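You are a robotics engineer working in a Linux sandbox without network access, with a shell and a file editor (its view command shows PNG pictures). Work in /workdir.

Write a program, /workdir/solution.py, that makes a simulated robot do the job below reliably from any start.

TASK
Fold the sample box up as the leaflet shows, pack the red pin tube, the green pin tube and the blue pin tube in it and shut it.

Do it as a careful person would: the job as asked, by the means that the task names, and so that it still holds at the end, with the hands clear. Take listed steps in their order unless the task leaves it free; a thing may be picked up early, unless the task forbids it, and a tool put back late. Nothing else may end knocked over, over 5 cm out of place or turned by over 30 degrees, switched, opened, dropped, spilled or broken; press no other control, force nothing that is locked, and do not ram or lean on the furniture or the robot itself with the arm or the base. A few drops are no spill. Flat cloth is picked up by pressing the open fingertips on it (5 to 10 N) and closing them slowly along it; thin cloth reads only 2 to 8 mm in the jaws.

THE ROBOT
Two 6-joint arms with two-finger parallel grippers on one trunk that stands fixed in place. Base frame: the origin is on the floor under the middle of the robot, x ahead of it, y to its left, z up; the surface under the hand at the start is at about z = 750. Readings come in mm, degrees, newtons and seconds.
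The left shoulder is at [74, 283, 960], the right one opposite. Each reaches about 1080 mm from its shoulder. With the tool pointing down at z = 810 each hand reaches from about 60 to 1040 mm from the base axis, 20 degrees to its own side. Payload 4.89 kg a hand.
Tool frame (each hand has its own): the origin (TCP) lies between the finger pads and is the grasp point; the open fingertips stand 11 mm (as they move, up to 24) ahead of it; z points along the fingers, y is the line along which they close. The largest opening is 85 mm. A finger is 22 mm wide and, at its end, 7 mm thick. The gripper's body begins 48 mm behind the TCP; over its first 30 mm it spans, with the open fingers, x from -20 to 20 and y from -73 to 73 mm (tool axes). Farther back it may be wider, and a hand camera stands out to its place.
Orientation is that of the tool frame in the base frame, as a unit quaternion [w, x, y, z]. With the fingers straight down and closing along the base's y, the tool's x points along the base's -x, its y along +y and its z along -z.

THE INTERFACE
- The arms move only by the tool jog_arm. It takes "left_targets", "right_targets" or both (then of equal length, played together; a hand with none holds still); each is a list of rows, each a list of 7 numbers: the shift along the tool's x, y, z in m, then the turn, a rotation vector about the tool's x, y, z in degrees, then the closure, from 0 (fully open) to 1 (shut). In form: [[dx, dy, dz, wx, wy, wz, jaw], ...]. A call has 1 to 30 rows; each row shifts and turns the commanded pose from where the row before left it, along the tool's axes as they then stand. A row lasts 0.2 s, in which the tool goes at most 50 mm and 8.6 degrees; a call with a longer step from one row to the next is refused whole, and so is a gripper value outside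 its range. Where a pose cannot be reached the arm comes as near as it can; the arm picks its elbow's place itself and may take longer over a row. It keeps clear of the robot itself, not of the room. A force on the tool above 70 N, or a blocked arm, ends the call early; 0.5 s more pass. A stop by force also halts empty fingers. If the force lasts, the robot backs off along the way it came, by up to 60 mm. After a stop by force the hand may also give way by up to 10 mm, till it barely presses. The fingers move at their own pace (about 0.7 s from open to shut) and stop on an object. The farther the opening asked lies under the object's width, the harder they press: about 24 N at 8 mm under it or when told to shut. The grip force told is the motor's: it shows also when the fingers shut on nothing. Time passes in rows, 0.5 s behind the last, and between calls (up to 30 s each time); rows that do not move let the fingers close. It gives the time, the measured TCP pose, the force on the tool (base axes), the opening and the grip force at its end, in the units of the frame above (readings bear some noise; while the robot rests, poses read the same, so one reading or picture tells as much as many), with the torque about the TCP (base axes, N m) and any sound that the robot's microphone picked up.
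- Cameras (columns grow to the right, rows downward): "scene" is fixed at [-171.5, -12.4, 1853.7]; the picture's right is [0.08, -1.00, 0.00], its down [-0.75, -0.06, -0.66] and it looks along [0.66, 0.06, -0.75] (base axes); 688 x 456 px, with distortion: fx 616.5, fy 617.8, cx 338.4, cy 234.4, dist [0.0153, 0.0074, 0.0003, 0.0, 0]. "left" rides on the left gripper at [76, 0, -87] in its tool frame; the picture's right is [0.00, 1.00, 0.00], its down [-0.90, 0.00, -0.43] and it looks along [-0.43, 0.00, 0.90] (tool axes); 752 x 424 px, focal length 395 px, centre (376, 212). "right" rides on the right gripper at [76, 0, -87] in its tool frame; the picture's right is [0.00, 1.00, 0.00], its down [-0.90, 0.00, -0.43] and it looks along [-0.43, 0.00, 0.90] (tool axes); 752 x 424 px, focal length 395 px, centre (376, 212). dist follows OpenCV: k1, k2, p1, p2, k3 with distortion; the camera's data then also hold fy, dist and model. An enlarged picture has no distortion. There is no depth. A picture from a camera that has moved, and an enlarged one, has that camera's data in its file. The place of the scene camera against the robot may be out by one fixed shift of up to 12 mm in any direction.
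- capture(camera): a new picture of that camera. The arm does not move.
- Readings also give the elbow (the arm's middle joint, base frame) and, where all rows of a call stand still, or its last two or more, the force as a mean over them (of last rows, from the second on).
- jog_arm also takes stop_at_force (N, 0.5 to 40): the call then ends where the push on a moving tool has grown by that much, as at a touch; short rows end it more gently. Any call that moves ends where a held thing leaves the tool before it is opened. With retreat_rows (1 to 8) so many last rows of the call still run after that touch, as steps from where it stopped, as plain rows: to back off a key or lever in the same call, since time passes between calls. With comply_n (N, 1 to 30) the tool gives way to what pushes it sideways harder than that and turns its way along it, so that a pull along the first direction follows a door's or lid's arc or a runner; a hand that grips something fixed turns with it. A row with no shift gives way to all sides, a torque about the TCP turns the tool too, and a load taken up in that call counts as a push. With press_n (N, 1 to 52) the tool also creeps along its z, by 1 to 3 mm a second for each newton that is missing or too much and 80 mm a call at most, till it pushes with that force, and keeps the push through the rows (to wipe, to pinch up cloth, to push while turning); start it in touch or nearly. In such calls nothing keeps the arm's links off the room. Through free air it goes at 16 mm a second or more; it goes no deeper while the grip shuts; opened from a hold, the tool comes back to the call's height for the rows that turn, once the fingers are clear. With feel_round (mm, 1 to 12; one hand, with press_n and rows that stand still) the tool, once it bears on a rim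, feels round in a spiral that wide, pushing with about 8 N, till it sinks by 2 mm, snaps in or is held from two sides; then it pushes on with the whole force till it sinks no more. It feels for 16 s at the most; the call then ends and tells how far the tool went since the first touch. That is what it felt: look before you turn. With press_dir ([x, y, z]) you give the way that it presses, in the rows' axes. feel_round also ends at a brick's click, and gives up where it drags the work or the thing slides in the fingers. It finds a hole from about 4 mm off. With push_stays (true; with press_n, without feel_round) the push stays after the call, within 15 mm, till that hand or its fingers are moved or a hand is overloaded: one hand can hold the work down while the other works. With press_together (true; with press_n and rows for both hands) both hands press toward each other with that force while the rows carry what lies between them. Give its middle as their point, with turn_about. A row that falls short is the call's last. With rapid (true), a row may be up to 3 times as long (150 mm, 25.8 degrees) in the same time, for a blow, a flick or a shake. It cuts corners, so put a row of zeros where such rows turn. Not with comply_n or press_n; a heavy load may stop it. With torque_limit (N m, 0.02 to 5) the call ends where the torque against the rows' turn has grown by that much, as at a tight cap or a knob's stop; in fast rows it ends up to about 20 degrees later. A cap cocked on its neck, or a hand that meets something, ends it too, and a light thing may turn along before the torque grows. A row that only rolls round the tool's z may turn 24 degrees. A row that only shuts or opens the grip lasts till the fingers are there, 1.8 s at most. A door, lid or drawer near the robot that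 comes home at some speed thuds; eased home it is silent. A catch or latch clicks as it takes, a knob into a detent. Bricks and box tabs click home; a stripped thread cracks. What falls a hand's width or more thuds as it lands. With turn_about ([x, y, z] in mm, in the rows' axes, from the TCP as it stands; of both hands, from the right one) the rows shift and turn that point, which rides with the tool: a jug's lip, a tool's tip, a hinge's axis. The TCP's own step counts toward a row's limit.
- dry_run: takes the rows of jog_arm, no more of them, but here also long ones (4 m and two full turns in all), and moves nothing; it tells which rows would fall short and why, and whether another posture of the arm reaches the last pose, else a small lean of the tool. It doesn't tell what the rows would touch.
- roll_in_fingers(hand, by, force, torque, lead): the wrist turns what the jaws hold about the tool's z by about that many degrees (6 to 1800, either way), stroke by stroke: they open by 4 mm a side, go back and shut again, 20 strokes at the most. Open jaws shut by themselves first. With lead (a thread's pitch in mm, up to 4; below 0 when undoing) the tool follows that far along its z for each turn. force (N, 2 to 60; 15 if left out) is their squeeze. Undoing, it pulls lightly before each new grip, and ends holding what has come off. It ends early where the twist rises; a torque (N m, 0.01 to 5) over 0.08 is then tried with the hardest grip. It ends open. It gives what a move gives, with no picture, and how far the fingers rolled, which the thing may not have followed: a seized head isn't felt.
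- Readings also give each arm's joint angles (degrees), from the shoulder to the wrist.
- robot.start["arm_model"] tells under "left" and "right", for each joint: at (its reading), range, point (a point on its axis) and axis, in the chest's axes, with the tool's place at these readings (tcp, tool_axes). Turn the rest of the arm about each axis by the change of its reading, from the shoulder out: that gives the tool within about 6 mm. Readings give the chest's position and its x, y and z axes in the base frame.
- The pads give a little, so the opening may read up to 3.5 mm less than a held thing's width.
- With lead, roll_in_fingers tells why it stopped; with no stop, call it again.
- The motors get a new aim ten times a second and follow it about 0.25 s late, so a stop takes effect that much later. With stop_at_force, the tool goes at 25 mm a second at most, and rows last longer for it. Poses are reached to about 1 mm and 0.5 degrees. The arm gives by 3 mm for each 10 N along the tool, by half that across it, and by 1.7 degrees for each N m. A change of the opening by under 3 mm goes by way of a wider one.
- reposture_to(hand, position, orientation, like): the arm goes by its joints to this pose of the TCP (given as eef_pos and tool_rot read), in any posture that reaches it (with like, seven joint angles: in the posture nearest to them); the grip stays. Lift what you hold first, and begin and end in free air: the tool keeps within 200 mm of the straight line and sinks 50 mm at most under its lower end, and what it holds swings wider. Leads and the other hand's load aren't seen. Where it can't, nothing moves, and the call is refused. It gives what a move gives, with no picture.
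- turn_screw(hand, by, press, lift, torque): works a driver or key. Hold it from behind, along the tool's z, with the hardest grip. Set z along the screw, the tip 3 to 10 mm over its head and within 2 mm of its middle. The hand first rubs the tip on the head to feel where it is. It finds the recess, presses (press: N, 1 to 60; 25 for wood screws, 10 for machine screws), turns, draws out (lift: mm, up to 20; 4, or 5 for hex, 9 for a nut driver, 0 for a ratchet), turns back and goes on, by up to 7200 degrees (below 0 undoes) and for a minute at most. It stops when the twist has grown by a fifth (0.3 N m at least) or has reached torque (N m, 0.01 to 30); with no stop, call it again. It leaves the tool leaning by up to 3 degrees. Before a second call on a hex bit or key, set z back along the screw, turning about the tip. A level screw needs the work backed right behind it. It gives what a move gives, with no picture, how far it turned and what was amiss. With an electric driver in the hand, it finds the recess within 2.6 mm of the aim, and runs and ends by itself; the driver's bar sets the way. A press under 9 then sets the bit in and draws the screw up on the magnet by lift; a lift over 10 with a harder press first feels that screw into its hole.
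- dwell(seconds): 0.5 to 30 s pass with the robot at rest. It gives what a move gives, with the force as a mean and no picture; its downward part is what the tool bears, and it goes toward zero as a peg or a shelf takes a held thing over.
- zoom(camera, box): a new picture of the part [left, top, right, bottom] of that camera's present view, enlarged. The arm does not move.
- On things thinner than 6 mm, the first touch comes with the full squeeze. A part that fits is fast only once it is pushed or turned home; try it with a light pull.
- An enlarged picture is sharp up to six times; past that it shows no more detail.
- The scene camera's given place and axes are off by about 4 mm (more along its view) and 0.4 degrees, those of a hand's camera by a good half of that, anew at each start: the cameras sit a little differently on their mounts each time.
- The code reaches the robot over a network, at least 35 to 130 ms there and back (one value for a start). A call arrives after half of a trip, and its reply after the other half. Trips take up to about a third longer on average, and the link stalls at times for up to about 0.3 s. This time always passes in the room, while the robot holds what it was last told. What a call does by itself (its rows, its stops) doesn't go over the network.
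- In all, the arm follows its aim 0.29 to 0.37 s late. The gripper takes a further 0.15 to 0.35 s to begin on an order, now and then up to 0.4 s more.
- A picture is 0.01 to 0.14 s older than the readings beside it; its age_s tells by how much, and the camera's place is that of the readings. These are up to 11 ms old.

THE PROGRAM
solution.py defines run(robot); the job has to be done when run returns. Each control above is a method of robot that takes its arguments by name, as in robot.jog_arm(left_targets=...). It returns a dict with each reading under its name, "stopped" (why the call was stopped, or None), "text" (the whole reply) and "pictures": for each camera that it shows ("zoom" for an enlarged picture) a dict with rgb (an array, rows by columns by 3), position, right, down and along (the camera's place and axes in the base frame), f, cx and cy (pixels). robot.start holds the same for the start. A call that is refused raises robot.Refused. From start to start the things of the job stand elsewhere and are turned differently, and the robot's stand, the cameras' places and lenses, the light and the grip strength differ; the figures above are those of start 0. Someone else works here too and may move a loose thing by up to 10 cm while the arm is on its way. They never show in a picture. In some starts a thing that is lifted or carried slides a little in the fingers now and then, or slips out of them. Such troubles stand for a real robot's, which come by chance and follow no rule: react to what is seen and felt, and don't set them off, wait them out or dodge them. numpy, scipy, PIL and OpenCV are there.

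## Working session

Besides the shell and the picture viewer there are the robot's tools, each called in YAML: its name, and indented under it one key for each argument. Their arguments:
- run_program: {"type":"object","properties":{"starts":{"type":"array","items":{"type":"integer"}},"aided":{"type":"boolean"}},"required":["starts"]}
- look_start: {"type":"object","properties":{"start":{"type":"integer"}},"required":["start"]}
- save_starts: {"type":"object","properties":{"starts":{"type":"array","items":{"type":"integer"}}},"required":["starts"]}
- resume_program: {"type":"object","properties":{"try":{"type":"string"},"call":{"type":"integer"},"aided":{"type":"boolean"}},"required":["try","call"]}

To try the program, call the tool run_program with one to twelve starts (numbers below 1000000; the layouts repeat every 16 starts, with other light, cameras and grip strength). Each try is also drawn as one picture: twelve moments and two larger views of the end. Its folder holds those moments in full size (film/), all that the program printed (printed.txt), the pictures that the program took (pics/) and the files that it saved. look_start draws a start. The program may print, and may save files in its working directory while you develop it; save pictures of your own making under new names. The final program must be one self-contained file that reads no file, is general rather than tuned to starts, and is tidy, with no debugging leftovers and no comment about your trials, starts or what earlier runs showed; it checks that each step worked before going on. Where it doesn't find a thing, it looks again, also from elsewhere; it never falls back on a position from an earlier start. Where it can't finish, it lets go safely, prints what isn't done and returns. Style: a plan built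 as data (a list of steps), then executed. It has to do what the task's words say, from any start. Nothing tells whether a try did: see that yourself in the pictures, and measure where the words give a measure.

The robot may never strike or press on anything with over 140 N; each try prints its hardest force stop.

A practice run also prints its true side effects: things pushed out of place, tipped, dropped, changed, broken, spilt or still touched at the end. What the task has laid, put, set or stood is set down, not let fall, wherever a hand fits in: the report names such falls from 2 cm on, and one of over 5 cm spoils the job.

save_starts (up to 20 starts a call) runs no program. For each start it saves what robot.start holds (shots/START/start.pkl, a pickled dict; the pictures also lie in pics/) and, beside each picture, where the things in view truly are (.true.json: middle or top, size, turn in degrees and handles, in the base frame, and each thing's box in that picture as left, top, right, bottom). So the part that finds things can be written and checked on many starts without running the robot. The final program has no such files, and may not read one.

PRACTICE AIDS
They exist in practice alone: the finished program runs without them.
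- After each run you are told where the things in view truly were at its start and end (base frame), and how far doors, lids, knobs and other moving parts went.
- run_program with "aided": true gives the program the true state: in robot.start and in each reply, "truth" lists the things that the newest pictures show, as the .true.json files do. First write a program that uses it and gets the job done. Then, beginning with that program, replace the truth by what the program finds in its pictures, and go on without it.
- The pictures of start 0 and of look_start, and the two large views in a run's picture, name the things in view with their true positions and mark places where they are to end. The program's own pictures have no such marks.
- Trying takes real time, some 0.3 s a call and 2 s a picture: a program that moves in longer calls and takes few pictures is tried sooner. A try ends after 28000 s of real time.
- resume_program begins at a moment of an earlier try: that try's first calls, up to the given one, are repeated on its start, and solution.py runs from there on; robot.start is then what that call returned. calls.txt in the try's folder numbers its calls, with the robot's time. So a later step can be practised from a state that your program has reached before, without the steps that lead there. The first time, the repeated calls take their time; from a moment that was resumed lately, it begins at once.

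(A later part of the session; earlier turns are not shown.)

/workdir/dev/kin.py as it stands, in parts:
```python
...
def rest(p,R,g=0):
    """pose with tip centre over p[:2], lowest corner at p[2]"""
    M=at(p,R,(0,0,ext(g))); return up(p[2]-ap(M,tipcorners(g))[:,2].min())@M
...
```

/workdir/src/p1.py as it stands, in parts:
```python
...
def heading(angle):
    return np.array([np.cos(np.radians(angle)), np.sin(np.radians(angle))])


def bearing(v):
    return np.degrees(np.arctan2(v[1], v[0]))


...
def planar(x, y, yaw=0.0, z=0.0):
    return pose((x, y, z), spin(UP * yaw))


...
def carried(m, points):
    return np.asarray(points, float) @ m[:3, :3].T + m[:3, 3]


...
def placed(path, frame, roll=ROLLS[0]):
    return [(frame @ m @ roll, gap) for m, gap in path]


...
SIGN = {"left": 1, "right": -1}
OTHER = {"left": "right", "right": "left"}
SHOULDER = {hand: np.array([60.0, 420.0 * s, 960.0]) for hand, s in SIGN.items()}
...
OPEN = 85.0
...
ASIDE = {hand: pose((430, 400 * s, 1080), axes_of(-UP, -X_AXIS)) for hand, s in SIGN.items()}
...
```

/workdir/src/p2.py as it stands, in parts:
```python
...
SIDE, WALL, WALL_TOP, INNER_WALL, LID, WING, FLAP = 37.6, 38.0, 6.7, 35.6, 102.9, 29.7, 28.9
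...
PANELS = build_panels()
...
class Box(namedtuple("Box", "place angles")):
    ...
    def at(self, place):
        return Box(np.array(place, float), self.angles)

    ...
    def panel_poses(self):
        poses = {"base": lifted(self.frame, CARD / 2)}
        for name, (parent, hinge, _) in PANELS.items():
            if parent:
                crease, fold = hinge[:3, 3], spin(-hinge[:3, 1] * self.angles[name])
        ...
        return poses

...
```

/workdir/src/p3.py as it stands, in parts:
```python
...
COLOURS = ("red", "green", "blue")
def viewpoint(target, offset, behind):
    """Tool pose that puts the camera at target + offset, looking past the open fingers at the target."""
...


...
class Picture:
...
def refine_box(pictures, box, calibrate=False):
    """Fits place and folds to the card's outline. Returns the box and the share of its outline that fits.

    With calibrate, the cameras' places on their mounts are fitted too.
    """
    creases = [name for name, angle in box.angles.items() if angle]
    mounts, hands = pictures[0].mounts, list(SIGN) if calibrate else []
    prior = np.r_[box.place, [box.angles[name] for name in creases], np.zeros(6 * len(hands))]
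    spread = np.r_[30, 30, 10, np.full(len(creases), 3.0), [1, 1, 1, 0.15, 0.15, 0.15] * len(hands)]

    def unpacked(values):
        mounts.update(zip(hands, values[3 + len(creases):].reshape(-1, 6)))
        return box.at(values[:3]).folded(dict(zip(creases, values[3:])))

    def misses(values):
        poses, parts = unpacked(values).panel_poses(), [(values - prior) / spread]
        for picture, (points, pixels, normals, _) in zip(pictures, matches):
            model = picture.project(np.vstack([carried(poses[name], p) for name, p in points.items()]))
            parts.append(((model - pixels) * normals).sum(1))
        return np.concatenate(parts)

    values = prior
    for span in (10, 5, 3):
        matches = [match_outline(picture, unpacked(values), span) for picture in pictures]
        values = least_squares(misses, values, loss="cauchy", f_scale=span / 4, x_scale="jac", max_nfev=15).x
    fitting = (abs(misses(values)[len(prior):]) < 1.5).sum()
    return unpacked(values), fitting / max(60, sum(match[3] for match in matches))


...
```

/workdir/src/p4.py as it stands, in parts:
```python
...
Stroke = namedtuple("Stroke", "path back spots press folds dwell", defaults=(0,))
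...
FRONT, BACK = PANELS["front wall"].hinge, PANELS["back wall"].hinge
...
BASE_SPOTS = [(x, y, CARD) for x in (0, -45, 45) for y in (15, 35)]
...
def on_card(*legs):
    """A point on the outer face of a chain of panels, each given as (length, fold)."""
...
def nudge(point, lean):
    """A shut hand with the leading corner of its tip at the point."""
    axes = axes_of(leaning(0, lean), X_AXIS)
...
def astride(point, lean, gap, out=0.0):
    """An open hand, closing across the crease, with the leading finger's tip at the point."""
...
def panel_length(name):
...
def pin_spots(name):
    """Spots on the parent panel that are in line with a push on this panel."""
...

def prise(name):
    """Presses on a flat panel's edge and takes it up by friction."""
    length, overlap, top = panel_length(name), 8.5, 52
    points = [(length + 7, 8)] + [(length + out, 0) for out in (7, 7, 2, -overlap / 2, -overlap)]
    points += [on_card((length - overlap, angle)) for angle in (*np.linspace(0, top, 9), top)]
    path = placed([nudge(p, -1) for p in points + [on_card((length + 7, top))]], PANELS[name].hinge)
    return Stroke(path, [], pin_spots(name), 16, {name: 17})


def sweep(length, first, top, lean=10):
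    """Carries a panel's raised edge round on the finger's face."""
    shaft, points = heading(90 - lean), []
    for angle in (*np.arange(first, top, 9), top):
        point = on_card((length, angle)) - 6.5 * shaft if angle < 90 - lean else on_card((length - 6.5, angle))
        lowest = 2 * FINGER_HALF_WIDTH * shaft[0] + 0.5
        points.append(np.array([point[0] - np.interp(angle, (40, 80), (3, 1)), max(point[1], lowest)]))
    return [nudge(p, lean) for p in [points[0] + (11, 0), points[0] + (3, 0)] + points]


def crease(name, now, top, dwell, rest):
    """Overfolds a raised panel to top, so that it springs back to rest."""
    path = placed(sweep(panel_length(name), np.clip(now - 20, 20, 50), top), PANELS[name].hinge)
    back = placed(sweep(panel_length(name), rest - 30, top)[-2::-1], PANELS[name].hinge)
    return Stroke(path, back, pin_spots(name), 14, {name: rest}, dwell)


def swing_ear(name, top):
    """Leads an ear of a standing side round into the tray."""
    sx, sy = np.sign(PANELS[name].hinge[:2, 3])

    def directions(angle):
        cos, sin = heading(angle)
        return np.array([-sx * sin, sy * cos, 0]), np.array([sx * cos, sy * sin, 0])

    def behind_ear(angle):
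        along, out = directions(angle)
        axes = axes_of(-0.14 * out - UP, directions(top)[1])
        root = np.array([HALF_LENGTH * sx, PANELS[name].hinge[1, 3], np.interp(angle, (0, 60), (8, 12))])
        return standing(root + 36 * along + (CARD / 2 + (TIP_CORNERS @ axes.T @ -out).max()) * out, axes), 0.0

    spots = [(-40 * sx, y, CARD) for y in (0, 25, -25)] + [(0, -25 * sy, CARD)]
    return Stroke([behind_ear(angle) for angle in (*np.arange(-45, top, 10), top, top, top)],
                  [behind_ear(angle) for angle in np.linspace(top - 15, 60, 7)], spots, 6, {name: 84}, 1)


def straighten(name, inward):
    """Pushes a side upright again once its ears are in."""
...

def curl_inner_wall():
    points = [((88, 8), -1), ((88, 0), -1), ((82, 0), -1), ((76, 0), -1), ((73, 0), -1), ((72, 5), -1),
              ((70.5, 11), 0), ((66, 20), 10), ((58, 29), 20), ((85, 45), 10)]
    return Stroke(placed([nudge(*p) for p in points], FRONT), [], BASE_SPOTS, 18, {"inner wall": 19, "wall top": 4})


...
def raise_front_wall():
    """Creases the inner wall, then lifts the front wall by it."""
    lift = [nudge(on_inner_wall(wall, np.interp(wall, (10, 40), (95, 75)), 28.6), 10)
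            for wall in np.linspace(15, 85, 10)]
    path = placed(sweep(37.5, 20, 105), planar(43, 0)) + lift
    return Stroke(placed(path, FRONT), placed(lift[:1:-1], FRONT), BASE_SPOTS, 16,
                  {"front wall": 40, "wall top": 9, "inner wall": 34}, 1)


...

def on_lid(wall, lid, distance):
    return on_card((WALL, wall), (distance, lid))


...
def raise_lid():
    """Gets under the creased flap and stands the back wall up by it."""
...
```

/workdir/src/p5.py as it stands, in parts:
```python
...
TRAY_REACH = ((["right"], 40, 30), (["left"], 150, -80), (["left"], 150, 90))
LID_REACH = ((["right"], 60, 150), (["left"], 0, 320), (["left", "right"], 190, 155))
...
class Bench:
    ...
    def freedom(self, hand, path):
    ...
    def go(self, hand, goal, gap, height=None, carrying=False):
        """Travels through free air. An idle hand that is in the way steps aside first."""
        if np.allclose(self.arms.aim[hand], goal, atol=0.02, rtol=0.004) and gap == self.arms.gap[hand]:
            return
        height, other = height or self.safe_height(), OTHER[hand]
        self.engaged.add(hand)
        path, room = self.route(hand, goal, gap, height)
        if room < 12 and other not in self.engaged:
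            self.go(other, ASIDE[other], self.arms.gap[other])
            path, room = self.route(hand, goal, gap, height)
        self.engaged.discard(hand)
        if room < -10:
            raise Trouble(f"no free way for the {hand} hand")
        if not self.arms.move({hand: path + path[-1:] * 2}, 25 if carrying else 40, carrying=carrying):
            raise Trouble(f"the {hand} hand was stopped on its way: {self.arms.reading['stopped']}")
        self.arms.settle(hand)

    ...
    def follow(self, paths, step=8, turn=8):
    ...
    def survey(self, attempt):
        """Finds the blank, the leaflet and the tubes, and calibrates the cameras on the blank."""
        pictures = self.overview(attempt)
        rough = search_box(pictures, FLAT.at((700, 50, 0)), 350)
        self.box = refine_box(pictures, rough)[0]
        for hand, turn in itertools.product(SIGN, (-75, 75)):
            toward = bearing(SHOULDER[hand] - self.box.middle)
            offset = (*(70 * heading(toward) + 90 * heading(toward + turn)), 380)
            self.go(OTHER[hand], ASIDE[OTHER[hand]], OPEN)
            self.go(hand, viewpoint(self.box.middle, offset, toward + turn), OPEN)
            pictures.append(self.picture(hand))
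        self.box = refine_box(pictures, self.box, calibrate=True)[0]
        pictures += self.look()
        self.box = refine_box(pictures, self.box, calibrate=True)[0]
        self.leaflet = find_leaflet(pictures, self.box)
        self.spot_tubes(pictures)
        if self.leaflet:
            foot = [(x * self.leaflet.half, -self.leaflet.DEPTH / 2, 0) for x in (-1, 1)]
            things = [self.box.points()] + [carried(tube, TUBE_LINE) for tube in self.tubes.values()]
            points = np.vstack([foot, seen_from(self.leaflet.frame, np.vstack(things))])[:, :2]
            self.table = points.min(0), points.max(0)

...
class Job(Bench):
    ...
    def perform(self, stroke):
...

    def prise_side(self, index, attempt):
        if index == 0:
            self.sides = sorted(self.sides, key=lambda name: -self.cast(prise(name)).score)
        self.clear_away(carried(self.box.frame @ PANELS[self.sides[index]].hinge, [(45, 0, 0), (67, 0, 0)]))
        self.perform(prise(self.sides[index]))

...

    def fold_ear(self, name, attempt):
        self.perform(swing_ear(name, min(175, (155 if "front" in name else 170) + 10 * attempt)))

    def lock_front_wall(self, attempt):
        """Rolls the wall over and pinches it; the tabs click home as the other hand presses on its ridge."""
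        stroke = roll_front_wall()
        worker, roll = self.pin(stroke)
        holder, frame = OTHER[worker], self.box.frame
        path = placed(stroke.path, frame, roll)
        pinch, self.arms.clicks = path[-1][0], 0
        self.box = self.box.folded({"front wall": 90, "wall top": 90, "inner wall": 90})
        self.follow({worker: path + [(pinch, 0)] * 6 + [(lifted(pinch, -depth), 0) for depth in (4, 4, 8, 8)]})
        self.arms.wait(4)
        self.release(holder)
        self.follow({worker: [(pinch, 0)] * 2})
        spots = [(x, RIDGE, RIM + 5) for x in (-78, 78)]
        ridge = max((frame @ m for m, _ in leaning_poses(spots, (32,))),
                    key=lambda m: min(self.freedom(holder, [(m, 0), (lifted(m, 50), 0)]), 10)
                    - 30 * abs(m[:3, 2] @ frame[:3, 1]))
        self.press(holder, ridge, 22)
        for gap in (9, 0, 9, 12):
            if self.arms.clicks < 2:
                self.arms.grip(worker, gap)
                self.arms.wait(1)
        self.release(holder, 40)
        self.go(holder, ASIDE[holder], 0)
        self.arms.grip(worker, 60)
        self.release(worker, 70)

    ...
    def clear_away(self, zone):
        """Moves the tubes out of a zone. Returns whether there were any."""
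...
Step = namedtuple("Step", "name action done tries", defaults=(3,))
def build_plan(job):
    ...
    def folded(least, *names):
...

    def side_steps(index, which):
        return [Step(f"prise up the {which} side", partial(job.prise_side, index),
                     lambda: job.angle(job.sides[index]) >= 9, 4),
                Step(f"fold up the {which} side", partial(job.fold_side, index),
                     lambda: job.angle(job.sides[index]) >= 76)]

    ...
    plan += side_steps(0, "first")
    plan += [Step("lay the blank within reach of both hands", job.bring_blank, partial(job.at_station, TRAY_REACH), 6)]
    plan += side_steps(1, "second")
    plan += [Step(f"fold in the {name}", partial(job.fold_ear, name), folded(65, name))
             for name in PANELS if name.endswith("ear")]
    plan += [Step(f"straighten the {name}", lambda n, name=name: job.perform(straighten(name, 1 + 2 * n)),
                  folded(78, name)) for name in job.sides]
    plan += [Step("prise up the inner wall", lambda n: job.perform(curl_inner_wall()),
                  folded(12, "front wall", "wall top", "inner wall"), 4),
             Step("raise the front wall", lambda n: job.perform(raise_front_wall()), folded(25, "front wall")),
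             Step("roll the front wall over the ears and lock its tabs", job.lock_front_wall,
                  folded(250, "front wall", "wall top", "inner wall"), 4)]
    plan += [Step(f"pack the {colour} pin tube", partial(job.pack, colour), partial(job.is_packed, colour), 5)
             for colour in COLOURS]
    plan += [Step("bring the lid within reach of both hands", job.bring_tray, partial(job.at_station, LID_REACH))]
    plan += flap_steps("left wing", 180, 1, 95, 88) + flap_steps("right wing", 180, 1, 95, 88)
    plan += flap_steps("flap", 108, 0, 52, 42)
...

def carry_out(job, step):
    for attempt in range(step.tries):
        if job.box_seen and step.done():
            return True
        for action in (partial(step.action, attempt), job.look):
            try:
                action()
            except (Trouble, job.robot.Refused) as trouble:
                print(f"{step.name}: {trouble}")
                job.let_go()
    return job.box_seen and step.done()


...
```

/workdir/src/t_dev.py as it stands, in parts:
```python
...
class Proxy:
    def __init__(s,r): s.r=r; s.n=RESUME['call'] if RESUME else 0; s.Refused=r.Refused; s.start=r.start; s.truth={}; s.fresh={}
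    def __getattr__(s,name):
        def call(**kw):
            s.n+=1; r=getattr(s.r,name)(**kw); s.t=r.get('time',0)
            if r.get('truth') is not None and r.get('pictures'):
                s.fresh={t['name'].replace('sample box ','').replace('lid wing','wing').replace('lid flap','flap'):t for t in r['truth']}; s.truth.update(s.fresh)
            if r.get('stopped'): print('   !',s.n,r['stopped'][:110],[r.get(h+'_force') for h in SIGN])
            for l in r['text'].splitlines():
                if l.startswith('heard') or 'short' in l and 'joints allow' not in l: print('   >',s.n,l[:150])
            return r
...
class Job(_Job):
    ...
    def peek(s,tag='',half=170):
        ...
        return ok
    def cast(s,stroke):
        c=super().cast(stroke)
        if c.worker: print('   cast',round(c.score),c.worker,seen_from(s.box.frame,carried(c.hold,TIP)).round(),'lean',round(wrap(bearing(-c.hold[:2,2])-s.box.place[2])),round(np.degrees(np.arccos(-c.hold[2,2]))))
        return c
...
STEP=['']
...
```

run_program:
  starts: [0,2,10]
  aided: true

```text
start 0: the program ran to its end; ended at 1041 s after 388 calls; force stops 0; side effects: none; picture: runs/035_start0/film.png
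truly, at the start (base frame, mm): sample box middle [769.0, 74.0, 751.0], turned -62.0 degrees; red pin tube middle [454.0, -95.0, 760.0], turned 59.0 degrees; sample box inside top [771.0, 75.0, 753.0], turned -62.0 degrees; green pin tube middle [482.0, 82.0, 760.0], turned -156.0 degrees; blue pin tube middle [621.0, -139.0, 760.0], turned -85.0 degrees; sample box left back ear middle [781.0, 211.0, 751.0], turned to 0.0 degrees (shut 90.0, open 0.0); sample box left side middle [715.0, 176.0, 751.0], turned to 0.0 degrees (shut 90.0, open 0.0); sample box right front ear middle [756.0, -64.0, 751.0], turned to 0.0 degrees (shut 90.0, open 0.0); sample box left lid wing middle [851.0, 237.0, 751.0], turned to 0.0 degrees (shut 90.0, open 0.0); sample box inner wall middle [663.0, 17.0, 751.0], turned to 0.0 degrees (shut 90.0, open 0.0); sample box left front ear middle [647.0, 140.0, 751.0], turned to 0.0 degrees (shut 90.0, open 0.0); sample box wall top middle [683.0, 28.0, 751.0], turned to -0.0 degrees (shut 90.0, open 0.0); sample box front wall middle [702.0, 38.0, 751.0], turned to -0.0 degrees (shut 90.0, open 0.0); sample box back wall middle [836.0, 110.0, 751.0], turned to -0.0 degrees (shut 90.0, open 0.0); sample box right side middle [824.0, -28.0, 751.0], turned to 0.0 degrees (shut 90.0, open 0.0); sample box lid middle [898.0, 143.0, 751.0], turned to -0.0 degrees (shut 90.0, open 0.0)
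truly, at the end (base frame, mm): sample box middle [697.0, 136.0, 752.0], turned -54.0 degrees; red pin tube middle [454.0, -95.0, 760.0], turned 59.0 degrees; sample box inside top [699.0, 137.0, 753.0], turned -54.0 degrees; green pin tube middle [544.0, -191.0, 760.0], turned 130.0 degrees; blue pin tube middle [621.0, -139.0, 760.0], turned -85.0 degrees; sample box left side middle [640.0, 214.0, 771.0], turned to 88.9 degrees (shut 90.0, open 0.0); sample box left back ear middle [696.0, 228.0, 771.0], turned to 89.6 degrees (shut 90.0, open 0.0)
truly, parts that move: sample box left back ear turns from 90 (shut) to 0 (open) degrees: 0 at the start, -17.9 to 163 on the way, 89.6 at the end; sample box left side turns from 90 (shut) to 0 (open) degrees: 0 at the start, 0 to 142.1 on the way, 88.9 at the end; sample box right front ear turns from 90 (shut) to 0 (open) degrees: 0 at the start, -10.2 to 153.8 on the way, 89.5 at the end; sample box left lid wing turns from 90 (shut) to 0 (open) degrees: 0 at the start, 0 to 0.2 on the way, 0.1 at the end; sample box inner wall turns from 90 (shut) to 0 (open) degrees: 0 at the start, 0 to 120.1 on the way, 90.9 at the end; sample box left front ear turns from 90 (shut) to 0 (open) degrees: 0 at the start, -18 to 153.2 on the way, 89.5 at the end; sample box wall top turns from 90 (shut) to 0 (open) degrees: -0 at the start, -0 to 89.4 on the way, 88 at the end; sample box front wall turns from 90 (shut) to 0 (open) degrees: -0 at the start, -0.1 to 90.7 on the way, 89.2 at the end

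start 2: the program ran to its end; ended at 179 s after 82 calls; force stops 0; side effects: none; picture: runs/035_start2/film.png
truly, at the start (base frame, mm): sample box middle [774.0, 191.0, 751.0], turned -92.0 degrees; red pin tube middle [644.0, -185.0, 760.0], turned -102.0 degrees; sample box inside top [776.0, 191.0, 753.0], turned -92.0 degrees; green pin tube middle [721.0, -77.0, 760.0], turned -87.0 degrees; blue pin tube middle [833.0, -149.0, 760.0], turned 14.0 degrees; sample box inner wall middle [654.0, 195.0, 751.0], turned to 0.0 degrees (shut 90.0, open 0.0); sample box wall top middle [676.0, 194.0, 751.0], turned to -0.0 degrees (shut 90.0, open 0.0); sample box front wall middle [698.0, 194.0, 751.0], turned to -0.0 degrees (shut 90.0, open 0.0); sample box left front ear middle [701.0, 309.0, 751.0], turned to 0.0 degrees (shut 90.0, open 0.0); sample box right front ear middle [693.0, 78.0, 751.0], turned to 0.0 degrees (shut 90.0, open 0.0); sample box left side middle [778.0, 307.0, 751.0], turned to 0.0 degrees (shut 90.0, open 0.0); sample box right side middle [770.0, 76.0, 751.0], turned to 0.0 degrees (shut 90.0, open 0.0); sample box back wall middle [850.0, 189.0, 751.0], turned to -0.0 degrees (shut 90.0, open 0.0); sample box left back ear middle [853.0, 304.0, 751.0], turned to 0.0 degrees (shut 90.0, open 0.0)
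truly, at the end (base frame, mm): sample box middle [774.0, 191.0, 751.0], turned -92.0 degrees; red pin tube middle [644.0, -185.0, 760.0], turned -102.0 degrees; sample box inside top [776.0, 191.0, 753.0], turned -92.0 degrees; green pin tube middle [721.0, -77.0, 760.0], turned -87.0 degrees; blue pin tube middle [833.0, -149.0, 760.0], turned 14.0 degrees; sample box left front ear middle [701.0, 309.0, 751.0], turned to 0.0 degrees (shut 90.0, open 0.0); sample box inner wall middle [654.0, 195.0, 751.0], turned to 0.0 degrees (shut 90.0, open 0.0)
truly, parts that move: sample box inner wall turns from 90 (shut) to 0 (open) degrees: 0 at the start, 0 to 0 on the way, 0 at the end; sample box wall top turns from 90 (shut) to 0 (open) degrees: -0 at the start, -0 to -0 on the way, -0 at the end; sample box front wall turns from 90 (shut) to 0 (open) degrees: -0 at the start, -0 to -0 on the way, -0 at the end; sample box left front ear turns from 90 (shut) to 0 (open) degrees: 0 at the start, 0 to 0 on the way, 0 at the end; sample box right front ear turns from 90 (shut) to 0 (open) degrees: 0 at the start, 0 to 0 on the way, 0 at the end; sample box left side turns from 90 (shut) to 0 (open) degrees: 0 at the start, 0 to 0 on the way, 0 at the end; sample box right side turns from 90 (shut) to 0 (open) degrees: 0 at the start, 0 to 0 on the way, 0 at the end; sample box back wall turns from 90 (shut) to 0 (open) degrees: -0 at the start, -0 to -0 on the way, -0 at the end

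start 10: the program ran to its end; ended at 749 s after 274 calls; force stops 0; side effects: none; picture: runs/035_start10/film.png
truly, at the start (base frame, mm): sample box middle [832.0, 193.0, 751.0], turned 125.0 degrees; sample box inside top [831.0, 192.0, 753.0], turned 125.0 degrees; green pin tube middle [563.0, -91.0, 760.0], turned 65.0 degrees; blue pin tube middle [686.0, -136.0, 760.0], turned 73.0 degrees; sample box right lid wing middle [650.0, 193.0, 751.0], turned to 0.0 degrees (shut 90.0, open 0.0); sample box right back ear middle [704.0, 243.0, 751.0], turned to 0.0 degrees (shut 90.0, open 0.0); leaflet middle [877.0, -191.0, 883.0], turned -134.0 degrees; sample box right side middle [765.0, 287.0, 751.0], turned to 0.0 degrees (shut 90.0, open 0.0); sample box lid middle [713.0, 108.0, 751.0], turned to -0.0 degrees (shut 90.0, open 0.0); sample box lid flap middle [659.0, 70.0, 751.0], turned to 0.0 degrees (shut 90.0, open 0.0); sample box left lid wing middle [772.0, 21.0, 751.0], turned to 0.0 degrees (shut 90.0, open 0.0); sample box back wall middle [771.0, 149.0, 751.0], turned to -0.0 degrees (shut 90.0, open 0.0); sample box right front ear middle [828.0, 331.0, 751.0], turned to 0.0 degrees (shut 90.0, open 0.0); sample box left back ear middle [838.0, 55.0, 751.0], turned to 0.0 degrees (shut 90.0, open 0.0); sample box front wall middle [894.0, 237.0, 751.0], turned to -0.0 degrees (shut 90.0, open 0.0); sample box wall top middle [912.0, 250.0, 751.0], turned to -0.0 degrees (shut 90.0, open 0.0)
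truly, at the end (base frame, mm): sample box middle [703.0, 127.0, 751.0], turned -44.0 degrees; red pin tube middle [439.0, -55.0, 760.0], turned -96.0 degrees; sample box inside top [704.0, 128.0, 753.0], turned -44.0 degrees; green pin tube middle [548.0, -154.0, 760.0], turned 136.0 degrees; blue pin tube middle [569.0, -241.0, 760.0], turned 136.0 degrees; sample box left side middle [632.0, 197.0, 770.0], turned to 79.3 degrees (shut 90.0, open 0.0); sample box left back ear middle [684.0, 220.0, 774.0], turned to 92.0 degrees (shut 90.0, open 0.0); sample box left front ear middle [609.0, 141.0, 774.0], turned to 83.8 degrees (shut 90.0, open 0.0)
truly, parts that move: sample box right lid wing turns from 90 (shut) to 0 (open) degrees: 0 at the start, 0 to 0 on the way, -0 at the end; sample box right back ear turns from 90 (shut) to 0 (open) degrees: 0 at the start, -18.4 to 165.4 on the way, 91.5 at the end; sample box right side turns from 90 (shut) to 0 (open) degrees: 0 at the start, 0 to 142.3 on the way, 78.7 at the end; sample box lid turns from 90 (shut) to 0 (open) degrees: -0 at the start, -0.1 to 0.1 on the way, -0.1 at the end; sample box lid flap turns from 90 (shut) to 0 (open) degrees: 0 at the start, 0 to 0 on the way, -0 at the end; sample box left lid wing turns from 90 (shut) to 0 (open) degrees: 0 at the start, 0 to 0.3 on the way, 0.2 at the end; sample box back wall turns from 90 (shut) to 0 (open) degrees: -0 at the start, -0 to 0.3 on the way, 0.1 at the end; sample box right front ear turns from 90 (shut) to 0 (open) degrees: 0 at the start, -18.5 to 155.9 on the way, 85.6 at the end
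```

```bash
cd /workdir/runs; cat > ../dev/l <<'EOF'
#!/usr/bin/env python3
import sys,glob,re
d=sorted(glob.glob('/workdir/runs/'+sys.argv[1]))[-1]; t=open(d+'/log.txt').read()
t=re.sub(r'\n      err',' err',t); t=re.sub(r'(?m)^(not )?done:.*\n','',t); t=re.sub(r'np.float64|array| cpu0\.\d|True ','',t); t=re.sub(r' +',' ',t).replace('[ ','[').replace('. ',' ').replace('.]',']')
if len(sys.argv)>2: t=t[max(0,t.find(sys.argv[2])-8):]
if len(sys.argv)>3: t=t[:t.find(sys.argv[3])]
print('\n'.join(l[:200] for l in t.splitlines()))
EOF
chmod +x ../dev/l; ../dev/l 035_start0; ../dev/l 035_start2 | head -20;  ../dev/l 035_start10 straighten
```

```text
## 1 find the blank, the leaflet and the tubes
 look 21 t0 [770.6 73.1 -61.8] err [1.6 -0.9 0.2] 
 look 25 t0 [770.3 73.3 -61.8] err [1.3 -0.7 0.2] 
## 25 feel how far the table reaches
 ! 28 stopped in row 5 (left hand): the force on the tool changed by as much as was asked; the commanded pose now li [[0.5, -0.7, 1.0], [0.3, 0.3, -1.2]]
 look 35 t0 [770.1 73.3 -61.8] err [1.1 -0.7 0.2] 
## 35 prise up the first side
 cast 50 left [39 -0 4] lean 0 15
 cast 50 left [39 -0 4] lean 0 15
 look 49 t0 [772.5 71.7 -61.6] LS16 err [1.5 -0.3 0.4] 
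## 49 fold up the first side
 cast 50 left [39 -0 4] lean 0 15
 look 65 t0 [774.4 71.4 -61.7] LS86 LFE-6 LBE-7 err [0.4 -0.6 0.3] 
## 65 lay the blank within reach of both hands
 tube 67 green [481.2 80.2 750 ] 24 in box [-146.6 -254.1] ('err', ([1.5, 1.3, 10 ]), (0.0))
 tube 77 green [544.2 -191 750 ] -50 in box [122.1 -326.9] ('err', ([-0.1, -0.2, 10 ]), (0.2))
 look 82 t0 [774.7 71.3 -61.7] LS86 LFE-6 LBE-6 err [0.7 -0.7 0.3] 
 look 95 t0 [681.2 134.9 -49.8] LS87 LFE-6 LBE-6 err [1.2 -0.1 0.2] 
## 95 prise up the second side
 cast 50 right [-39 0 4] lean 100 15
 look 110 t0 [682.8 135.2 -49.8] RS22 LS86 LFE-6 LBE-6 err [0.8 -0.8 0.2] 
## 110 fold up the second side
 cast 50 right [-39 0 4] lean 120 15
 look 127 t0 [684 135.4 -49.9] RS84 LS86 LFE-6 LBE-6 err [1 -0.6 0.1] 
## 127 fold in the right front ear
 cast 45 right [-40 25 5] lean 100 27
 look 146 t0 [684 135.3 -49.9] RS80 RFE88 LS87 LFE-6 LBE-6 err [1 -0.7 0.1] 
## 146 fold in the right back ear
 cast 42 left [-40 -25 6] lean -100 40
 look 161 t0 [684.2 135.4 -49.9] RS79 RFE87 RBE92 LS86 LFE-6 LBE-6 err [1.2 -0.6 0.1] 
## 161 fold in the left front ear
 cast 18 left [40 0 4] lean 0 15
 look 177 t0 [684.1 135.6 -49.9] RS78 RFE87 RBE92 LS83 LFE84 LBE-6 err [1.1 -0.4 0.1] 
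## 177 fold in the left back ear
 cast 35 left [40 -25 4] lean 0 15
 look 193 t0 [684 135.5 -49.9] RS79 RFE87 RBE92 LS81 LFE84 LBE90 err [1 -0.5 0.1] 
## 193 straighten the left side
## 193 straighten the right side
## 193 prise up the inner wall
 cast 50 right [-0 15 4] lean 60 15
 look 209 t0 [685.4 136.7 -50.4] WT8 IW3 RS78 RFE87 RBE91 LS81 LFE84 LBE90 err [1.4 -0.3 0.6] 
 cast 50 right [-0 15 4] lean 60 15
 look 225 t0 [687.3 137.6 -50.7] WT9 IW3 RS79 RFE87 RBE90 LS81 LFE84 LBE90 err [1.3 -0.4 0.3] 
 cast 50 right [-0 15 4] lean 60 15
 look 241 t0 [690.5 138 -51 ] WT9 IW3 RS78 RFE87 RBE90 LS81 LFE84 LBE90 err [1.5 -1 -0 ] 
## 241 raise the front wall
 cast 46 right [-0 35 5] lean 60 27
 look 258 t0 [693.1 138.6 -51.2] FW45 WT28 IW8 RS79 RFE85 RBE91 LS81 LFE84 LBE91 err [1.1 -0.4 -0.2] 
## 258 roll the front wall over the ears and lock its tabs
 cast 16 right [0 35 6] lean 100 40
 > 275 heard: click, click
 look 286 t0 [693 137.5 -51.4] FW91 WT40 IW92 RS91 RFE90 RBE90 LS90 LFE90 LBE95 err [1 -0.5 0.6] WT86(-46) LBE90(+5)
 cast 16 right [-45 15 4] lean 80 15
 look 319 t0 [694.6 136.7 -52.1] FW91 WT40 IW91 RS91 RFE90 RBE90 LS89 LFE90 LBE92 err [0.6 -0.3 -0.1] WT88(-48)
 cast 16 right [0 35 6] lean 80 40
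 look 352 t0 [697 136.3 -52.7] FW91 WT35 IW92 RS91 RFE90 RBE90 LS90 LFE90 LBE94 err [1 -0.7 0.3] WT87(-52) LBE90(+5)
 cast 16 right [0 35 6] lean 100 40
 look 386 t0 [698.4 135.5 -53.4] FW90 WT44 IW91 RS91 RFE90 RBE91 LS90 LFE90 LBE93 err [1.4 -0.5 0.6] WT88(-44)
## 1 find the blank, the leaflet and the tubes
find the blank, the leaflet and the tubes: no free way for the right hand
 look 18 t0 False [774 190.3 -92 ] err [-0 -0.7 -0 ] 
 look 23 t0 False [774 190.3 -92 ] err [-0 -0.7 -0 ] 
 look 28 t0 False [774 190.3 -92 ] err [-0 -0.7 -0 ] 
find the blank, the leaflet and the tubes: the box is not recognised
find the blank, the leaflet and the tubes: no free way for the right hand
 look 46 t0 False [773.8 190.2 -91.8] cpu1.1 err [-0.2 -0.8 0.2] 
 look 49 t0 False [773.8 190.2 -91.8] err [-0.2 -0.8 0.2] 
 look 53 t0 False [773.8 190.2 -91.8] cpu1.1 err [-0.2 -0.8 0.2] 
find the blank, the leaflet and the tubes: the box is not recognised
find the blank, the leaflet and the tubes: no free way for the right hand
 look 71 t0 False [773.7 194.2 -91.9] cpu1.0 err [-0.3 3.2 0.1] 
 look 75 t0 False [773.7 194.2 -91.9] err [-0.3 3.2 0.1] 
 look 80 t0 False [773.7 194.2 -91.9] err [-0.3 3.2 0.1] 
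find the blank, the leaflet and the tubes: the box is not recognised

## 206 straighten the left side
## 206 straighten the right side
## 206 prise up the inner wall
 cast 50 right [0 15 4] lean 60 15
 look 222 t0 [698 123.3 -43.6] WT7 RS80 RFE87 RBE92 LS81 LFE84 LBE93 err [1 -1.7 0.4] 
 cast 50 right [0 15 4] lean 60 15
 look 238 t0 [699.2 124.5 -43.8] WT8 IW2 RS80 RFE87 RBE92 LS81 LFE84 LBE93 err [0.2 -1.5 0.2] 
 cast 50 right [-0 15 4] lean 60 15
 look 255 t0 [701.6 125.3 -44.2] WT8 IW2 RS80 RFE87 RBE92 LS81 LFE84 LBE93 err [0.6 -1.7 -0.2] 
 cast 50 right [0 15 4] lean 60 15
 look 272 t0 [703.5 125.9 -44.4] WT9 IW2 RS80 RFE87 RBE92 LS81 LFE84 LBE93 err [0.5 -1.1 -0.4] 
```

```bash
cd /workdir/src; python3 - <<'EOF'
s=open('p5.py').read()
s=s.replace('''        for hand, turn in itertools.product(SIGN, (-75, 75)):
            toward = bearing(SHOULDER[hand] - self.box.middle)
            offset = (*(70 * heading(toward) + 90 * heading(toward + turn)), 380)
            self.go(OTHER[hand], ASIDE[OTHER[hand]], OPEN)
            self.go(hand, viewpoint(self.box.middle, offset, toward + turn), OPEN)
''','''        for hand, way in itertools.product(SIGN, (-1, 1)):
            toward = bearing(SHOULDER[hand] - self.box.middle)
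            views = [viewpoint(self.box.middle, (*(70 * heading(toward) + 90 * heading(behind)), 380), behind)
                     for behind in toward + way * np.arange(75, 0, -15)]
            self.go(OTHER[hand], ASIDE[OTHER[hand]], OPEN)
            self.go(hand, max(views, key=lambda m: min(self.freedom(hand, [(m, OPEN)]), 15)), OPEN)
''')
s=s.replace('''folded(12, "front wall", "wall top", "inner wall")''','''folded(10, "front wall", "wall top", "inner wall")''')
open('p5.py','w').write(s)
s=open('p4.py').read()
s=s.replace("((58, 29), 20), ((85, 45), 10)]","((58, 29), 20), ((48, 34), 15), ((38, 35), 10),\n              ((60, 35), 10), ((90, 35), 10)]")
s=s.replace("sweep(37.5, 20, 105)","sweep(37.5, 14, 105)")
open('p4.py','w').write(s)
s=open('p3.py').read()
s=s.replace("parts = unpacked(values).panel_poses(), [(values - prior) / spread]","parts = unpacked(values).panel_poses(), [(values - prior) / spread]")
s=s.replace("return unpacked(values), fitting","return box.at(unpacked(values).place), fitting")
open('p3.py','w').write(s)
s=open('t_dev.py').read()
s=s.replace("s.t=r.get('time',0)","s.t=r.get('time') or s.t").replace("s.fresh={}\n","s.fresh={}; s.t=0\n")
s=s.replace("    def cast(s,stroke):",'''    def follow(s,paths,step=8,turn=8):
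        if not (PEEK and STEP[0].startswith(tuple(PEEK.split(',')))): return super().follow(paths,step,turn)
        n=max(map(len,paths.values())); k=max(1,n//6)
        for i in range(0,n,k): super().follow({h:p[i:i+k] or p[-1:] for h,p in paths.items()},step,turn); s.peek(f'{i+k}/{n}')
    def cast(s,stroke):''')
open('t_dev.py','w').write(s)
EOF
cd ../dev; sed -i "s/\\\\nSTOP=/\\\\nPEEK={A.get('peek')!r}&/" mk; ./mk true "peek=prise up the inner"
```

```text
(no output)
```

run_program:
  starts: [2,5]
  aided: true

```text
start 2: the program ran to its end; ended at 178 s after 82 calls; force stops 0; side effects: none; picture: runs/036_start2/film.png
truly, at the start (base frame, mm): sample box middle [774.0, 191.0, 751.0], turned -92.0 degrees; red pin tube middle [644.0, -185.0, 760.0], turned -102.0 degrees; sample box inside top [776.0, 191.0, 753.0], turned -92.0 degrees; green pin tube middle [721.0, -77.0, 760.0], turned -87.0 degrees; blue pin tube middle [833.0, -149.0, 760.0], turned 14.0 degrees; sample box inner wall middle [654.0, 195.0, 751.0], turned to 0.0 degrees (shut 90.0, open 0.0); sample box wall top middle [676.0, 194.0, 751.0], turned to -0.0 degrees (shut 90.0, open 0.0); sample box front wall middle [698.0, 194.0, 751.0], turned to -0.0 degrees (shut 90.0, open 0.0); sample box left front ear middle [701.0, 309.0, 751.0], turned to 0.0 degrees (shut 90.0, open 0.0); sample box right front ear middle [693.0, 78.0, 751.0], turned to 0.0 degrees (shut 90.0, open 0.0); sample box left side middle [778.0, 307.0, 751.0], turned to 0.0 degrees (shut 90.0, open 0.0); sample box right side middle [770.0, 76.0, 751.0], turned to 0.0 degrees (shut 90.0, open 0.0); sample box back wall middle [850.0, 189.0, 751.0], turned to -0.0 degrees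 (shut 90.0, open 0.0); sample box left back ear middle [853.0, 304.0, 751.0], turned to 0.0 degrees (shut 90.0, open 0.0)
truly, at the end (base frame, mm): sample box middle [774.0, 191.0, 751.0], turned -92.0 degrees; red pin tube middle [644.0, -185.0, 760.0], turned -102.0 degrees; sample box inside top [776.0, 191.0, 753.0], turned -92.0 degrees; green pin tube middle [721.0, -77.0, 760.0], turned -87.0 degrees; blue pin tube middle [833.0, -149.0, 760.0], turned 14.0 degrees; sample box left front ear middle [701.0, 309.0, 751.0], turned to 0.0 degrees (shut 90.0, open 0.0); sample box inner wall middle [654.0, 195.0, 751.0], turned to 0.0 degrees (shut 90.0, open 0.0)
truly, parts that move: sample box inner wall turns from 90 (shut) to 0 (open) degrees: 0 at the start, 0 to 0 on the way, 0 at the end; sample box wall top turns from 90 (shut) to 0 (open) degrees: -0 at the start, -0 to -0 on the way, -0 at the end; sample box front wall turns from 90 (shut) to 0 (open) degrees: -0 at the start, -0 to -0 on the way, -0 at the end; sample box left front ear turns from 90 (shut) to 0 (open) degrees: 0 at the start, 0 to 0 on the way, 0 at the end; sample box right front ear turns from 90 (shut) to 0 (open) degrees: 0 at the start, 0 to 0 on the way, 0 at the end; sample box left side turns from 90 (shut) to 0 (open) degrees: 0 at the start, 0 to 0 on the way, 0 at the end; sample box right side turns from 90 (shut) to 0 (open) degrees: 0 at the start, 0 to 0 on the way, 0 at the end; sample box back wall turns from 90 (shut) to 0 (open) degrees: -0 at the start, -0 to -0 on the way, -0 at the end

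start 5: the program ran to its end; ended at 706 s after 266 calls; force stops 0; side effects: none; picture: runs/036_start5/film.png
truly, at the start (base frame, mm): sample box middle [696.0, 151.0, 751.0], turned -46.0 degrees; red pin tube middle [465.0, 55.0, 760.0], turned -128.0 degrees; sample box inside top [698.0, 152.0, 753.0], turned -46.0 degrees; green pin tube middle [546.0, -125.0, 760.0], turned 149.0 degrees; blue pin tube middle [572.0, -50.0, 760.0], turned -54.0 degrees; sample box left side middle [616.0, 234.0, 751.0], turned to 0.0 degrees (shut 90.0, open 0.0); sample box left back ear middle [671.0, 286.0, 751.0], turned to 0.0 degrees (shut 90.0, open 0.0); sample box left front ear middle [561.0, 181.0, 751.0], turned to 0.0 degrees (shut 90.0, open 0.0); sample box left lid wing middle [731.0, 330.0, 751.0], turned to 0.0 degrees (shut 90.0, open 0.0); sample box back wall middle [751.0, 203.0, 751.0], turned to -0.0 degrees (shut 90.0, open 0.0); sample box front wall middle [642.0, 98.0, 751.0], turned to -0.0 degrees (shut 90.0, open 0.0); sample box wall top middle [625.0, 83.0, 751.0], turned to -0.0 degrees (shut 90.0, open 0.0); sample box inner wall middle [610.0, 68.0, 751.0], turned to 0.0 degrees (shut 90.0, open 0.0); sample box lid middle [802.0, 252.0, 751.0], turned to -0.0 degrees (shut 90.0, open 0.0); sample box lid flap middle [850.0, 297.0, 751.0], turned to 0.0 degrees (shut 90.0, open 0.0); sample box right front ear middle [721.0, 14.0, 751.0], turned to 0.0 degrees (shut 90.0, open 0.0)
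truly, at the end (base frame, mm): sample box middle [706.0, 152.0, 751.0], turned -47.0 degrees; red pin tube middle [465.0, 55.0, 760.0], turned -128.0 degrees; sample box inside top [707.0, 153.0, 753.0], turned -47.0 degrees; green pin tube middle [546.0, -125.0, 760.0], turned 149.0 degrees; blue pin tube middle [572.0, -50.0, 760.0], turned -54.0 degrees; sample box left side middle [639.0, 224.0, 771.0], turned to 84.1 degrees (shut 90.0, open 0.0); sample box left front ear middle [614.0, 170.0, 773.0], turned to 84.9 degrees (shut 90.0, open 0.0); sample box left back ear middle [692.0, 244.0, 772.0], turned to 92.5 degrees (shut 90.0, open 0.0)
truly, parts that move: sample box left side turns from 90 (shut) to 0 (open) degrees: 0 at the start, 0 to 140.6 on the way, 84.1 at the end; sample box left back ear turns from 90 (shut) to 0 (open) degrees: 0 at the start, -13.5 to 166.7 on the way, 92.5 at the end; sample box left front ear turns from 90 (shut) to 0 (open) degrees: 0 at the start, -13.5 to 154 on the way, 84.9 at the end; sample box left lid wing turns from 90 (shut) to 0 (open) degrees: 0 at the start, 0 to 0 on the way, 0 at the end; sample box back wall turns from 90 (shut) to 0 (open) degrees: -0 at the start, -0 to 0.3 on the way, 0.2 at the end; sample box front wall turns from 90 (shut) to 0 (open) degrees: -0 at the start, -0.1 to 6.4 on the way, 6.4 at the end; sample box wall top turns from 90 (shut) to 0 (open) degrees: -0 at the start, -0 to 15 on the way, 3.2 at the end; sample box inner wall turns from 90 (shut) to 0 (open) degrees: 0 at the start, 0 to 59.7 on the way, 42.5 at the end
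```

```bash
cd /workdir/dev; ./l 036_start5 "prise up the inner"; ./l 036_start2 | grep -v "^ cast\|^ peek" | cut -c1-150
```

```text
## 175 prise up the inner wall
 cast 50 right [-0 15 4] lean 60 15
 peek 181 1/2 RS78 RFE84 RBE90 LS84 LFE85 LBE93 [701 150 -46] [[-7.0, 1.0, 36.0], [0.0, 0.0, 0.0]] [0.0, 84.7]
 peek 183 2/2 RS78 RFE84 RBE90 LS84 LFE85 LBE93 [701 150 -46] [[-8.0, 2.0, 36.0], [-0.0, 1.0, -0.0]] [0.0, 84.7]
 peek 189 2/13 RS78 RFE84 RBE90 LS84 LFE85 LBE93 [702 150 -47] [[-7.0, 1.0, 36.0], [-1.0, -0.0, -0.0]] [0.0, 0.0]
 peek 191 4/13 RS78 RFE84 RBE90 LS84 LFE85 LBE93 [703 150 -47] [[-3.0, 3.0, 34.0], [-10.0, -10.0, 4.0]] [0.0, 0.0]
 peek 193 6/13 RS78 RFE84 RBE90 LS84 LFE85 LBE93 [705 152 -47] [[0.0, 4.0, 34.0], [-10.0, -13.0, -0.0]] [0.0, 0.0]
 peek 195 8/13 WT14 IW14 RS78 RFE84 RBE90 LS84 LFE85 LBE93 [706 152 -47] [[3.0, 7.0, 34.0], [-12.0, -13.0, 5.0]] [0.0, 0.0]
 peek 197 10/13 WT15 IW60 RS78 RFE84 RBE90 LS84 LFE85 LBE93 [706 152 -47] [[3.0, 7.0, 34.0], [-4.0, -4.0, 7.0]] [0.0, 0.0]
 peek 199 12/13 WT4 IW34 RS78 RFE84 RBE90 LS84 LFE85 LBE93 [706 152 -47] [[2.0, 7.0, 34.0], [0.0, -1.0, 0.0]] [0.0, 0.0]
 peek 201 14/13 WT4 IW34 RS78 RFE84 RBE90 LS84 LFE85 LBE93 [706 152 -47] [[3.0, 6.0, 34.0], [1.0, -0.0, 0.0]] [0.0, 0.0]
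 look 208 t542 [702.7 152.9 -47.1] WT4 IW34 RS78 RFE83 RBE90 LS84 LFE85 LBE92 err [-0.3 0.9 -0.1] 
## 208 raise the front wall
 cast 46 right [0 35 5] lean 60 27
 look 226 t592 [703.8 153.2 -47.1] FW3 WT3 IW40 RS78 RFE83 RBE90 LS84 LFE85 LBE92 err [-0.2 1.2 -0.1] 
 cast 46 right [0 35 5] lean 60 27
 look 245 t644 [705.4 153.1 -47.2] FW4 WT3 IW41 RS78 RFE83 RBE90 LS84 LFE85 LBE92 err [0.4 1.1 -0.2] 
 cast 46 right [-0 35 5] lean 60 27
 look 264 t698 [705.9 153.1 -47.2] FW6 WT3 IW42 RS78 RFE83 RBE90 LS84 LFE85 LBE92 err [-0.1 1.1 -0.2] 
## 1 find the blank, the leaflet and the tubes
find the blank, the leaflet and the tubes: no free way for the right hand
 look 17 t39 False [774.3 190.1 -92 ] err [0.3 -0.9 0 ] 
 look 21 t44 False [774.3 190.1 -92 ] err [0.3 -0.9 0 ] 
 look 27 t54 False [774.3 190.1 -92 ] err [0.3 -0.9 0 ] 
find the blank, the leaflet and the tubes: the box is not recognised
find the blank, the leaflet and the tubes: no free way for the right hand
 look 46 t102 False [773.8 190.3 -91.8] err [-0.2 -0.7 0.2] 
 look 51 t109 False [773.8 190.3 -91.8] cpu1.0 err [-0.2 -0.7 0.2] 
 look 56 t117 False [773.8 190.3 -91.8] err [-0.2 -0.7 0.2] 
find the blank, the leaflet and the tubes: the box is not recognised
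find the blank, the leaflet and the tubes: no free way for the right hand
 look 71 t155 False [773.7 194.5 -91.9] err [-0.3 3.5 0.1] 
 look 75 t160 False [773.7 194.5 -91.9] err [-0.3 3.5 0.1] 
 look 80 t168 False [773.7 194.5 -91.9] err [-0.3 3.5 0.1] 
find the blank, the leaflet and the tubes: the box is not recognised
```

```bash
cd /workdir/src; python3 - <<'EOF'
import re
def between(s,a,b,new): i=s.index(a); j=s.index(b,i); return s[:i]+new+s[j:]
s=open('p4.py').read()
s=between(s,'def prise(name):','def sweep(','''def prise(length):
    """Presses on a flat panel's edge and takes it up by friction."""
    overlap, top = 8.5, 52
    points = [(length + 7, 8)] + [(length + out, 0) for out in (7, 7, 2, -overlap / 2, -overlap)]
    points += [on_card((length - overlap, angle)) for angle in (*np.linspace(0, top, 9), top)]
    return [nudge(p, -1) for p in points + [on_card((length + 7, angle)) for angle in (top, top / 2)]]


''')
s=between(s,'def crease(','def swing_ear(','''def crease(name, now, top, dwell, rest):
    """Overfolds a panel to top, so that it springs back to rest."""
    length, hinge = panel_length(name), PANELS[name].hinge
    path = prise(length) * int(now < 13) + sweep(length, np.clip(now - 20, 15, 50), top)
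    back = sweep(length, rest - 30, top)[-2::-1]
    return Stroke(placed(path, hinge), placed(back, hinge), pin_spots(name), 16, {name: rest}, dwell)


''')
s=between(s,'def curl_inner_wall','def on_lid(','''def curl_inner_wall(now):
    """Takes up the edge of the inner wall and creases it while the front wall still lies flat."""
    rise = [((88, 8), -1), ((88, 0), -1), ((82, 0), -1), ((76, 0), -1), ((73, 0), -1), ((72, 5), -1),
            ((70.5, 11), 0), ((67, 14), 10), ((62, 17), 14)]
    path = [nudge(*p) for p in rise] + placed(sweep(37.5, 55, 108)[2:], planar(41, 0))
    if now > 18:
        path = placed(sweep(37.5, 14, 108), planar(43, 0))
    return Stroke(placed(path, FRONT), placed([nudge((85, 30), 10)], FRONT), BASE_SPOTS, 18,
                  {"wall top": 8, "inner wall": 38}, 1)


def on_inner_wall(wall, bend, distance):
    return on_card((WALL, wall), (WALL_TOP, 20), (distance, bend - 20))


def roll_front_wall(wall, bend):
    """The leading finger lifts the wall by its inner wall and rolls that over the ears, in between the jaws."""
    stages = np.linspace((wall, np.clip(bend, 62, 120), 26), (80, np.clip(bend, 77, 120), 31), 12)
    points = [on_inner_wall(*stage) for stage in stages]
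    path = [astride(p, 25, np.interp(p[1], (25, 50), (14, 36)), 6) for p in [points[0] + (25, -6)] + points]
    path += [astride(on_inner_wall(85, angle, 25), lean, 52 - angle / 5)
             for angle, lean in zip(range(80, 141, 10), (25, 23, 20, 16, 12, 8, 4)) if angle > stages[-1, 1]]
    path += [astride((-15, 20), 0, 20), astride((-14, 14), 0, 18), astride((-8, 14), 0, 9)]
    return Stroke(placed(path, FRONT), [], BASE_SPOTS, 16, {"front wall": 90, "wall top": 45, "inner wall": 45})


''')
open('p4.py','w').write(s)
s=open('p5.py').read()
s=s.replace('''            views = [viewpoint(self.box.middle, (*(70 * heading(toward) + 90 * heading(behind)), 380), behind)
                     for behind in toward + way * np.arange(75, 0, -15)]''','''            views = [viewpoint(self.box.middle, (*(back * heading(toward) + 90 * heading(behind)), 380), behind)
                     for behind in toward + way * np.arange(75, 0, -15) for back in (70, 140, 210)]''')
s=between(s,'    def prise_side(','    def fold_ear(','''    def side_stroke(self, name, attempt=0):
        return crease(name, self.angle(name), 148 + 8 * attempt * (self.angle(name) > 50), 15, 83)

    def fold_side(self, index, attempt):
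        if index == attempt == 0:
            self.sides = sorted(self.sides, key=lambda name: -self.cast(self.side_stroke(name)).score)
        self.clear_away(carried(self.box.frame @ PANELS[self.sides[index]].hinge, [(45, 0, 0), (67, 0, 0)]))
        self.perform(self.side_stroke(self.sides[index], attempt))

''')
s=s.replace("stroke = roll_front_wall()",'stroke = roll_front_wall(self.angle("front wall"), self.angle("wall top", "inner wall"))')
s=between(s,'    def side_steps(','def carry_out(','''    def side(index, which):
        return Step(f"fold up the {which} side", partial(job.fold_side, index),
                    lambda: job.angle(job.sides[index]) >= 76)

    def lid_panel(name, top, dwell, rest, least):
        def fold(attempt):
            more = attempt * (job.angle(name) > rest / 2)
            job.perform(crease(name, job.angle(name), min(180, top + 10 * more), dwell + 3 * more, rest))

        return Step(f"fold up the {name}", fold, folded(least, name), 4)

    return [
        Step("find the blank, the leaflet and the tubes", job.survey, job.surveyed),
        Step("feel how far the table reaches", job.feel_table, lambda: job.table_felt),
        side(0, "first"),
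        Step("lay the blank within reach of both hands", job.bring_blank, partial(job.at_station, TRAY_REACH), 6),
        side(1, "second"),
        *(Step(f"fold in the {name}", partial(job.fold_ear, name), folded(65, name))
          for name in PANELS if name.endswith("ear")),
        *(Step(f"straighten the {name}", lambda n, name=name: job.perform(straighten(name, 1 + 2 * n)),
               folded(76, name)) for name in job.sides),
        Step("crease the inner wall", lambda n: job.perform(curl_inner_wall(job.angle("wall top", "inner wall"))),
             folded(33, "wall top", "inner wall"), 4),
        Step("roll the front wall over the ears and lock its tabs", job.lock_front_wall,
             folded(250, "front wall", "wall top", "inner wall"), 4),
        *(Step(f"pack the {colour} pin tube", partial(job.pack, colour), partial(job.is_packed, colour), 5)
          for colour in COLOURS),
        Step("bring the lid within reach of both hands", job.bring_tray, partial(job.at_station, LID_REACH)),
        lid_panel("left wing", 180, 1, 95, 88),
        lid_panel("right wing", 180, 1, 95, 88),
        lid_panel("flap", 108, 0, 52, 42),
        Step("raise the lid", lambda n: job.perform(raise_lid()), folded(45, "back wall", "lid")),
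        Step("shut the lid with its wings and flap inside", job.tuck_lid, job.is_shut, 3)]


''')
s=s.replace("25 if carrying else 40","25 if carrying else 48")
open('p5.py','w').write(s)
EOF
cat > ../dev/ed.py <<'EOF'
class F:
    def __init__(s,n): s.n=f'/workdir/src/{n}.py'; s.s=open(s.n).read()
    def __enter__(s): return s
    def __exit__(s,*a):
        if a[0] is None: open(s.n,'w').write(s.s)
    def r(s,a,b):
        assert a in s.s,a; s.s=s.s.replace(a,b)
    def b(s,a,b,new): i=s.s.index(a); j=s.s.index(b,i); s.s=s.s[:i]+new+s.s[j:]
EOF
cd ../dev; python3 fake.py 2 | cut -c1-400; ./mk true "peek=crease the inner,roll,raise the lid,shut"
```

```text
2 L50/15 R50/15 L50/15 pick r drag l [696. 102.   0.] L43/15 L7/40 L42/40 R25/27 L28/40 R50/15 R27/27 <<roll the front wall over the ears and lock its tabs [33. -6.]>> pick r pick r pick r drag l [698. -33.   0.] L46/27 L39/27 L38/40 L36/40 L42/40 <<shut the lid with its wings and flap inside [28. -3.]>> | t764 n258 cpu14
```

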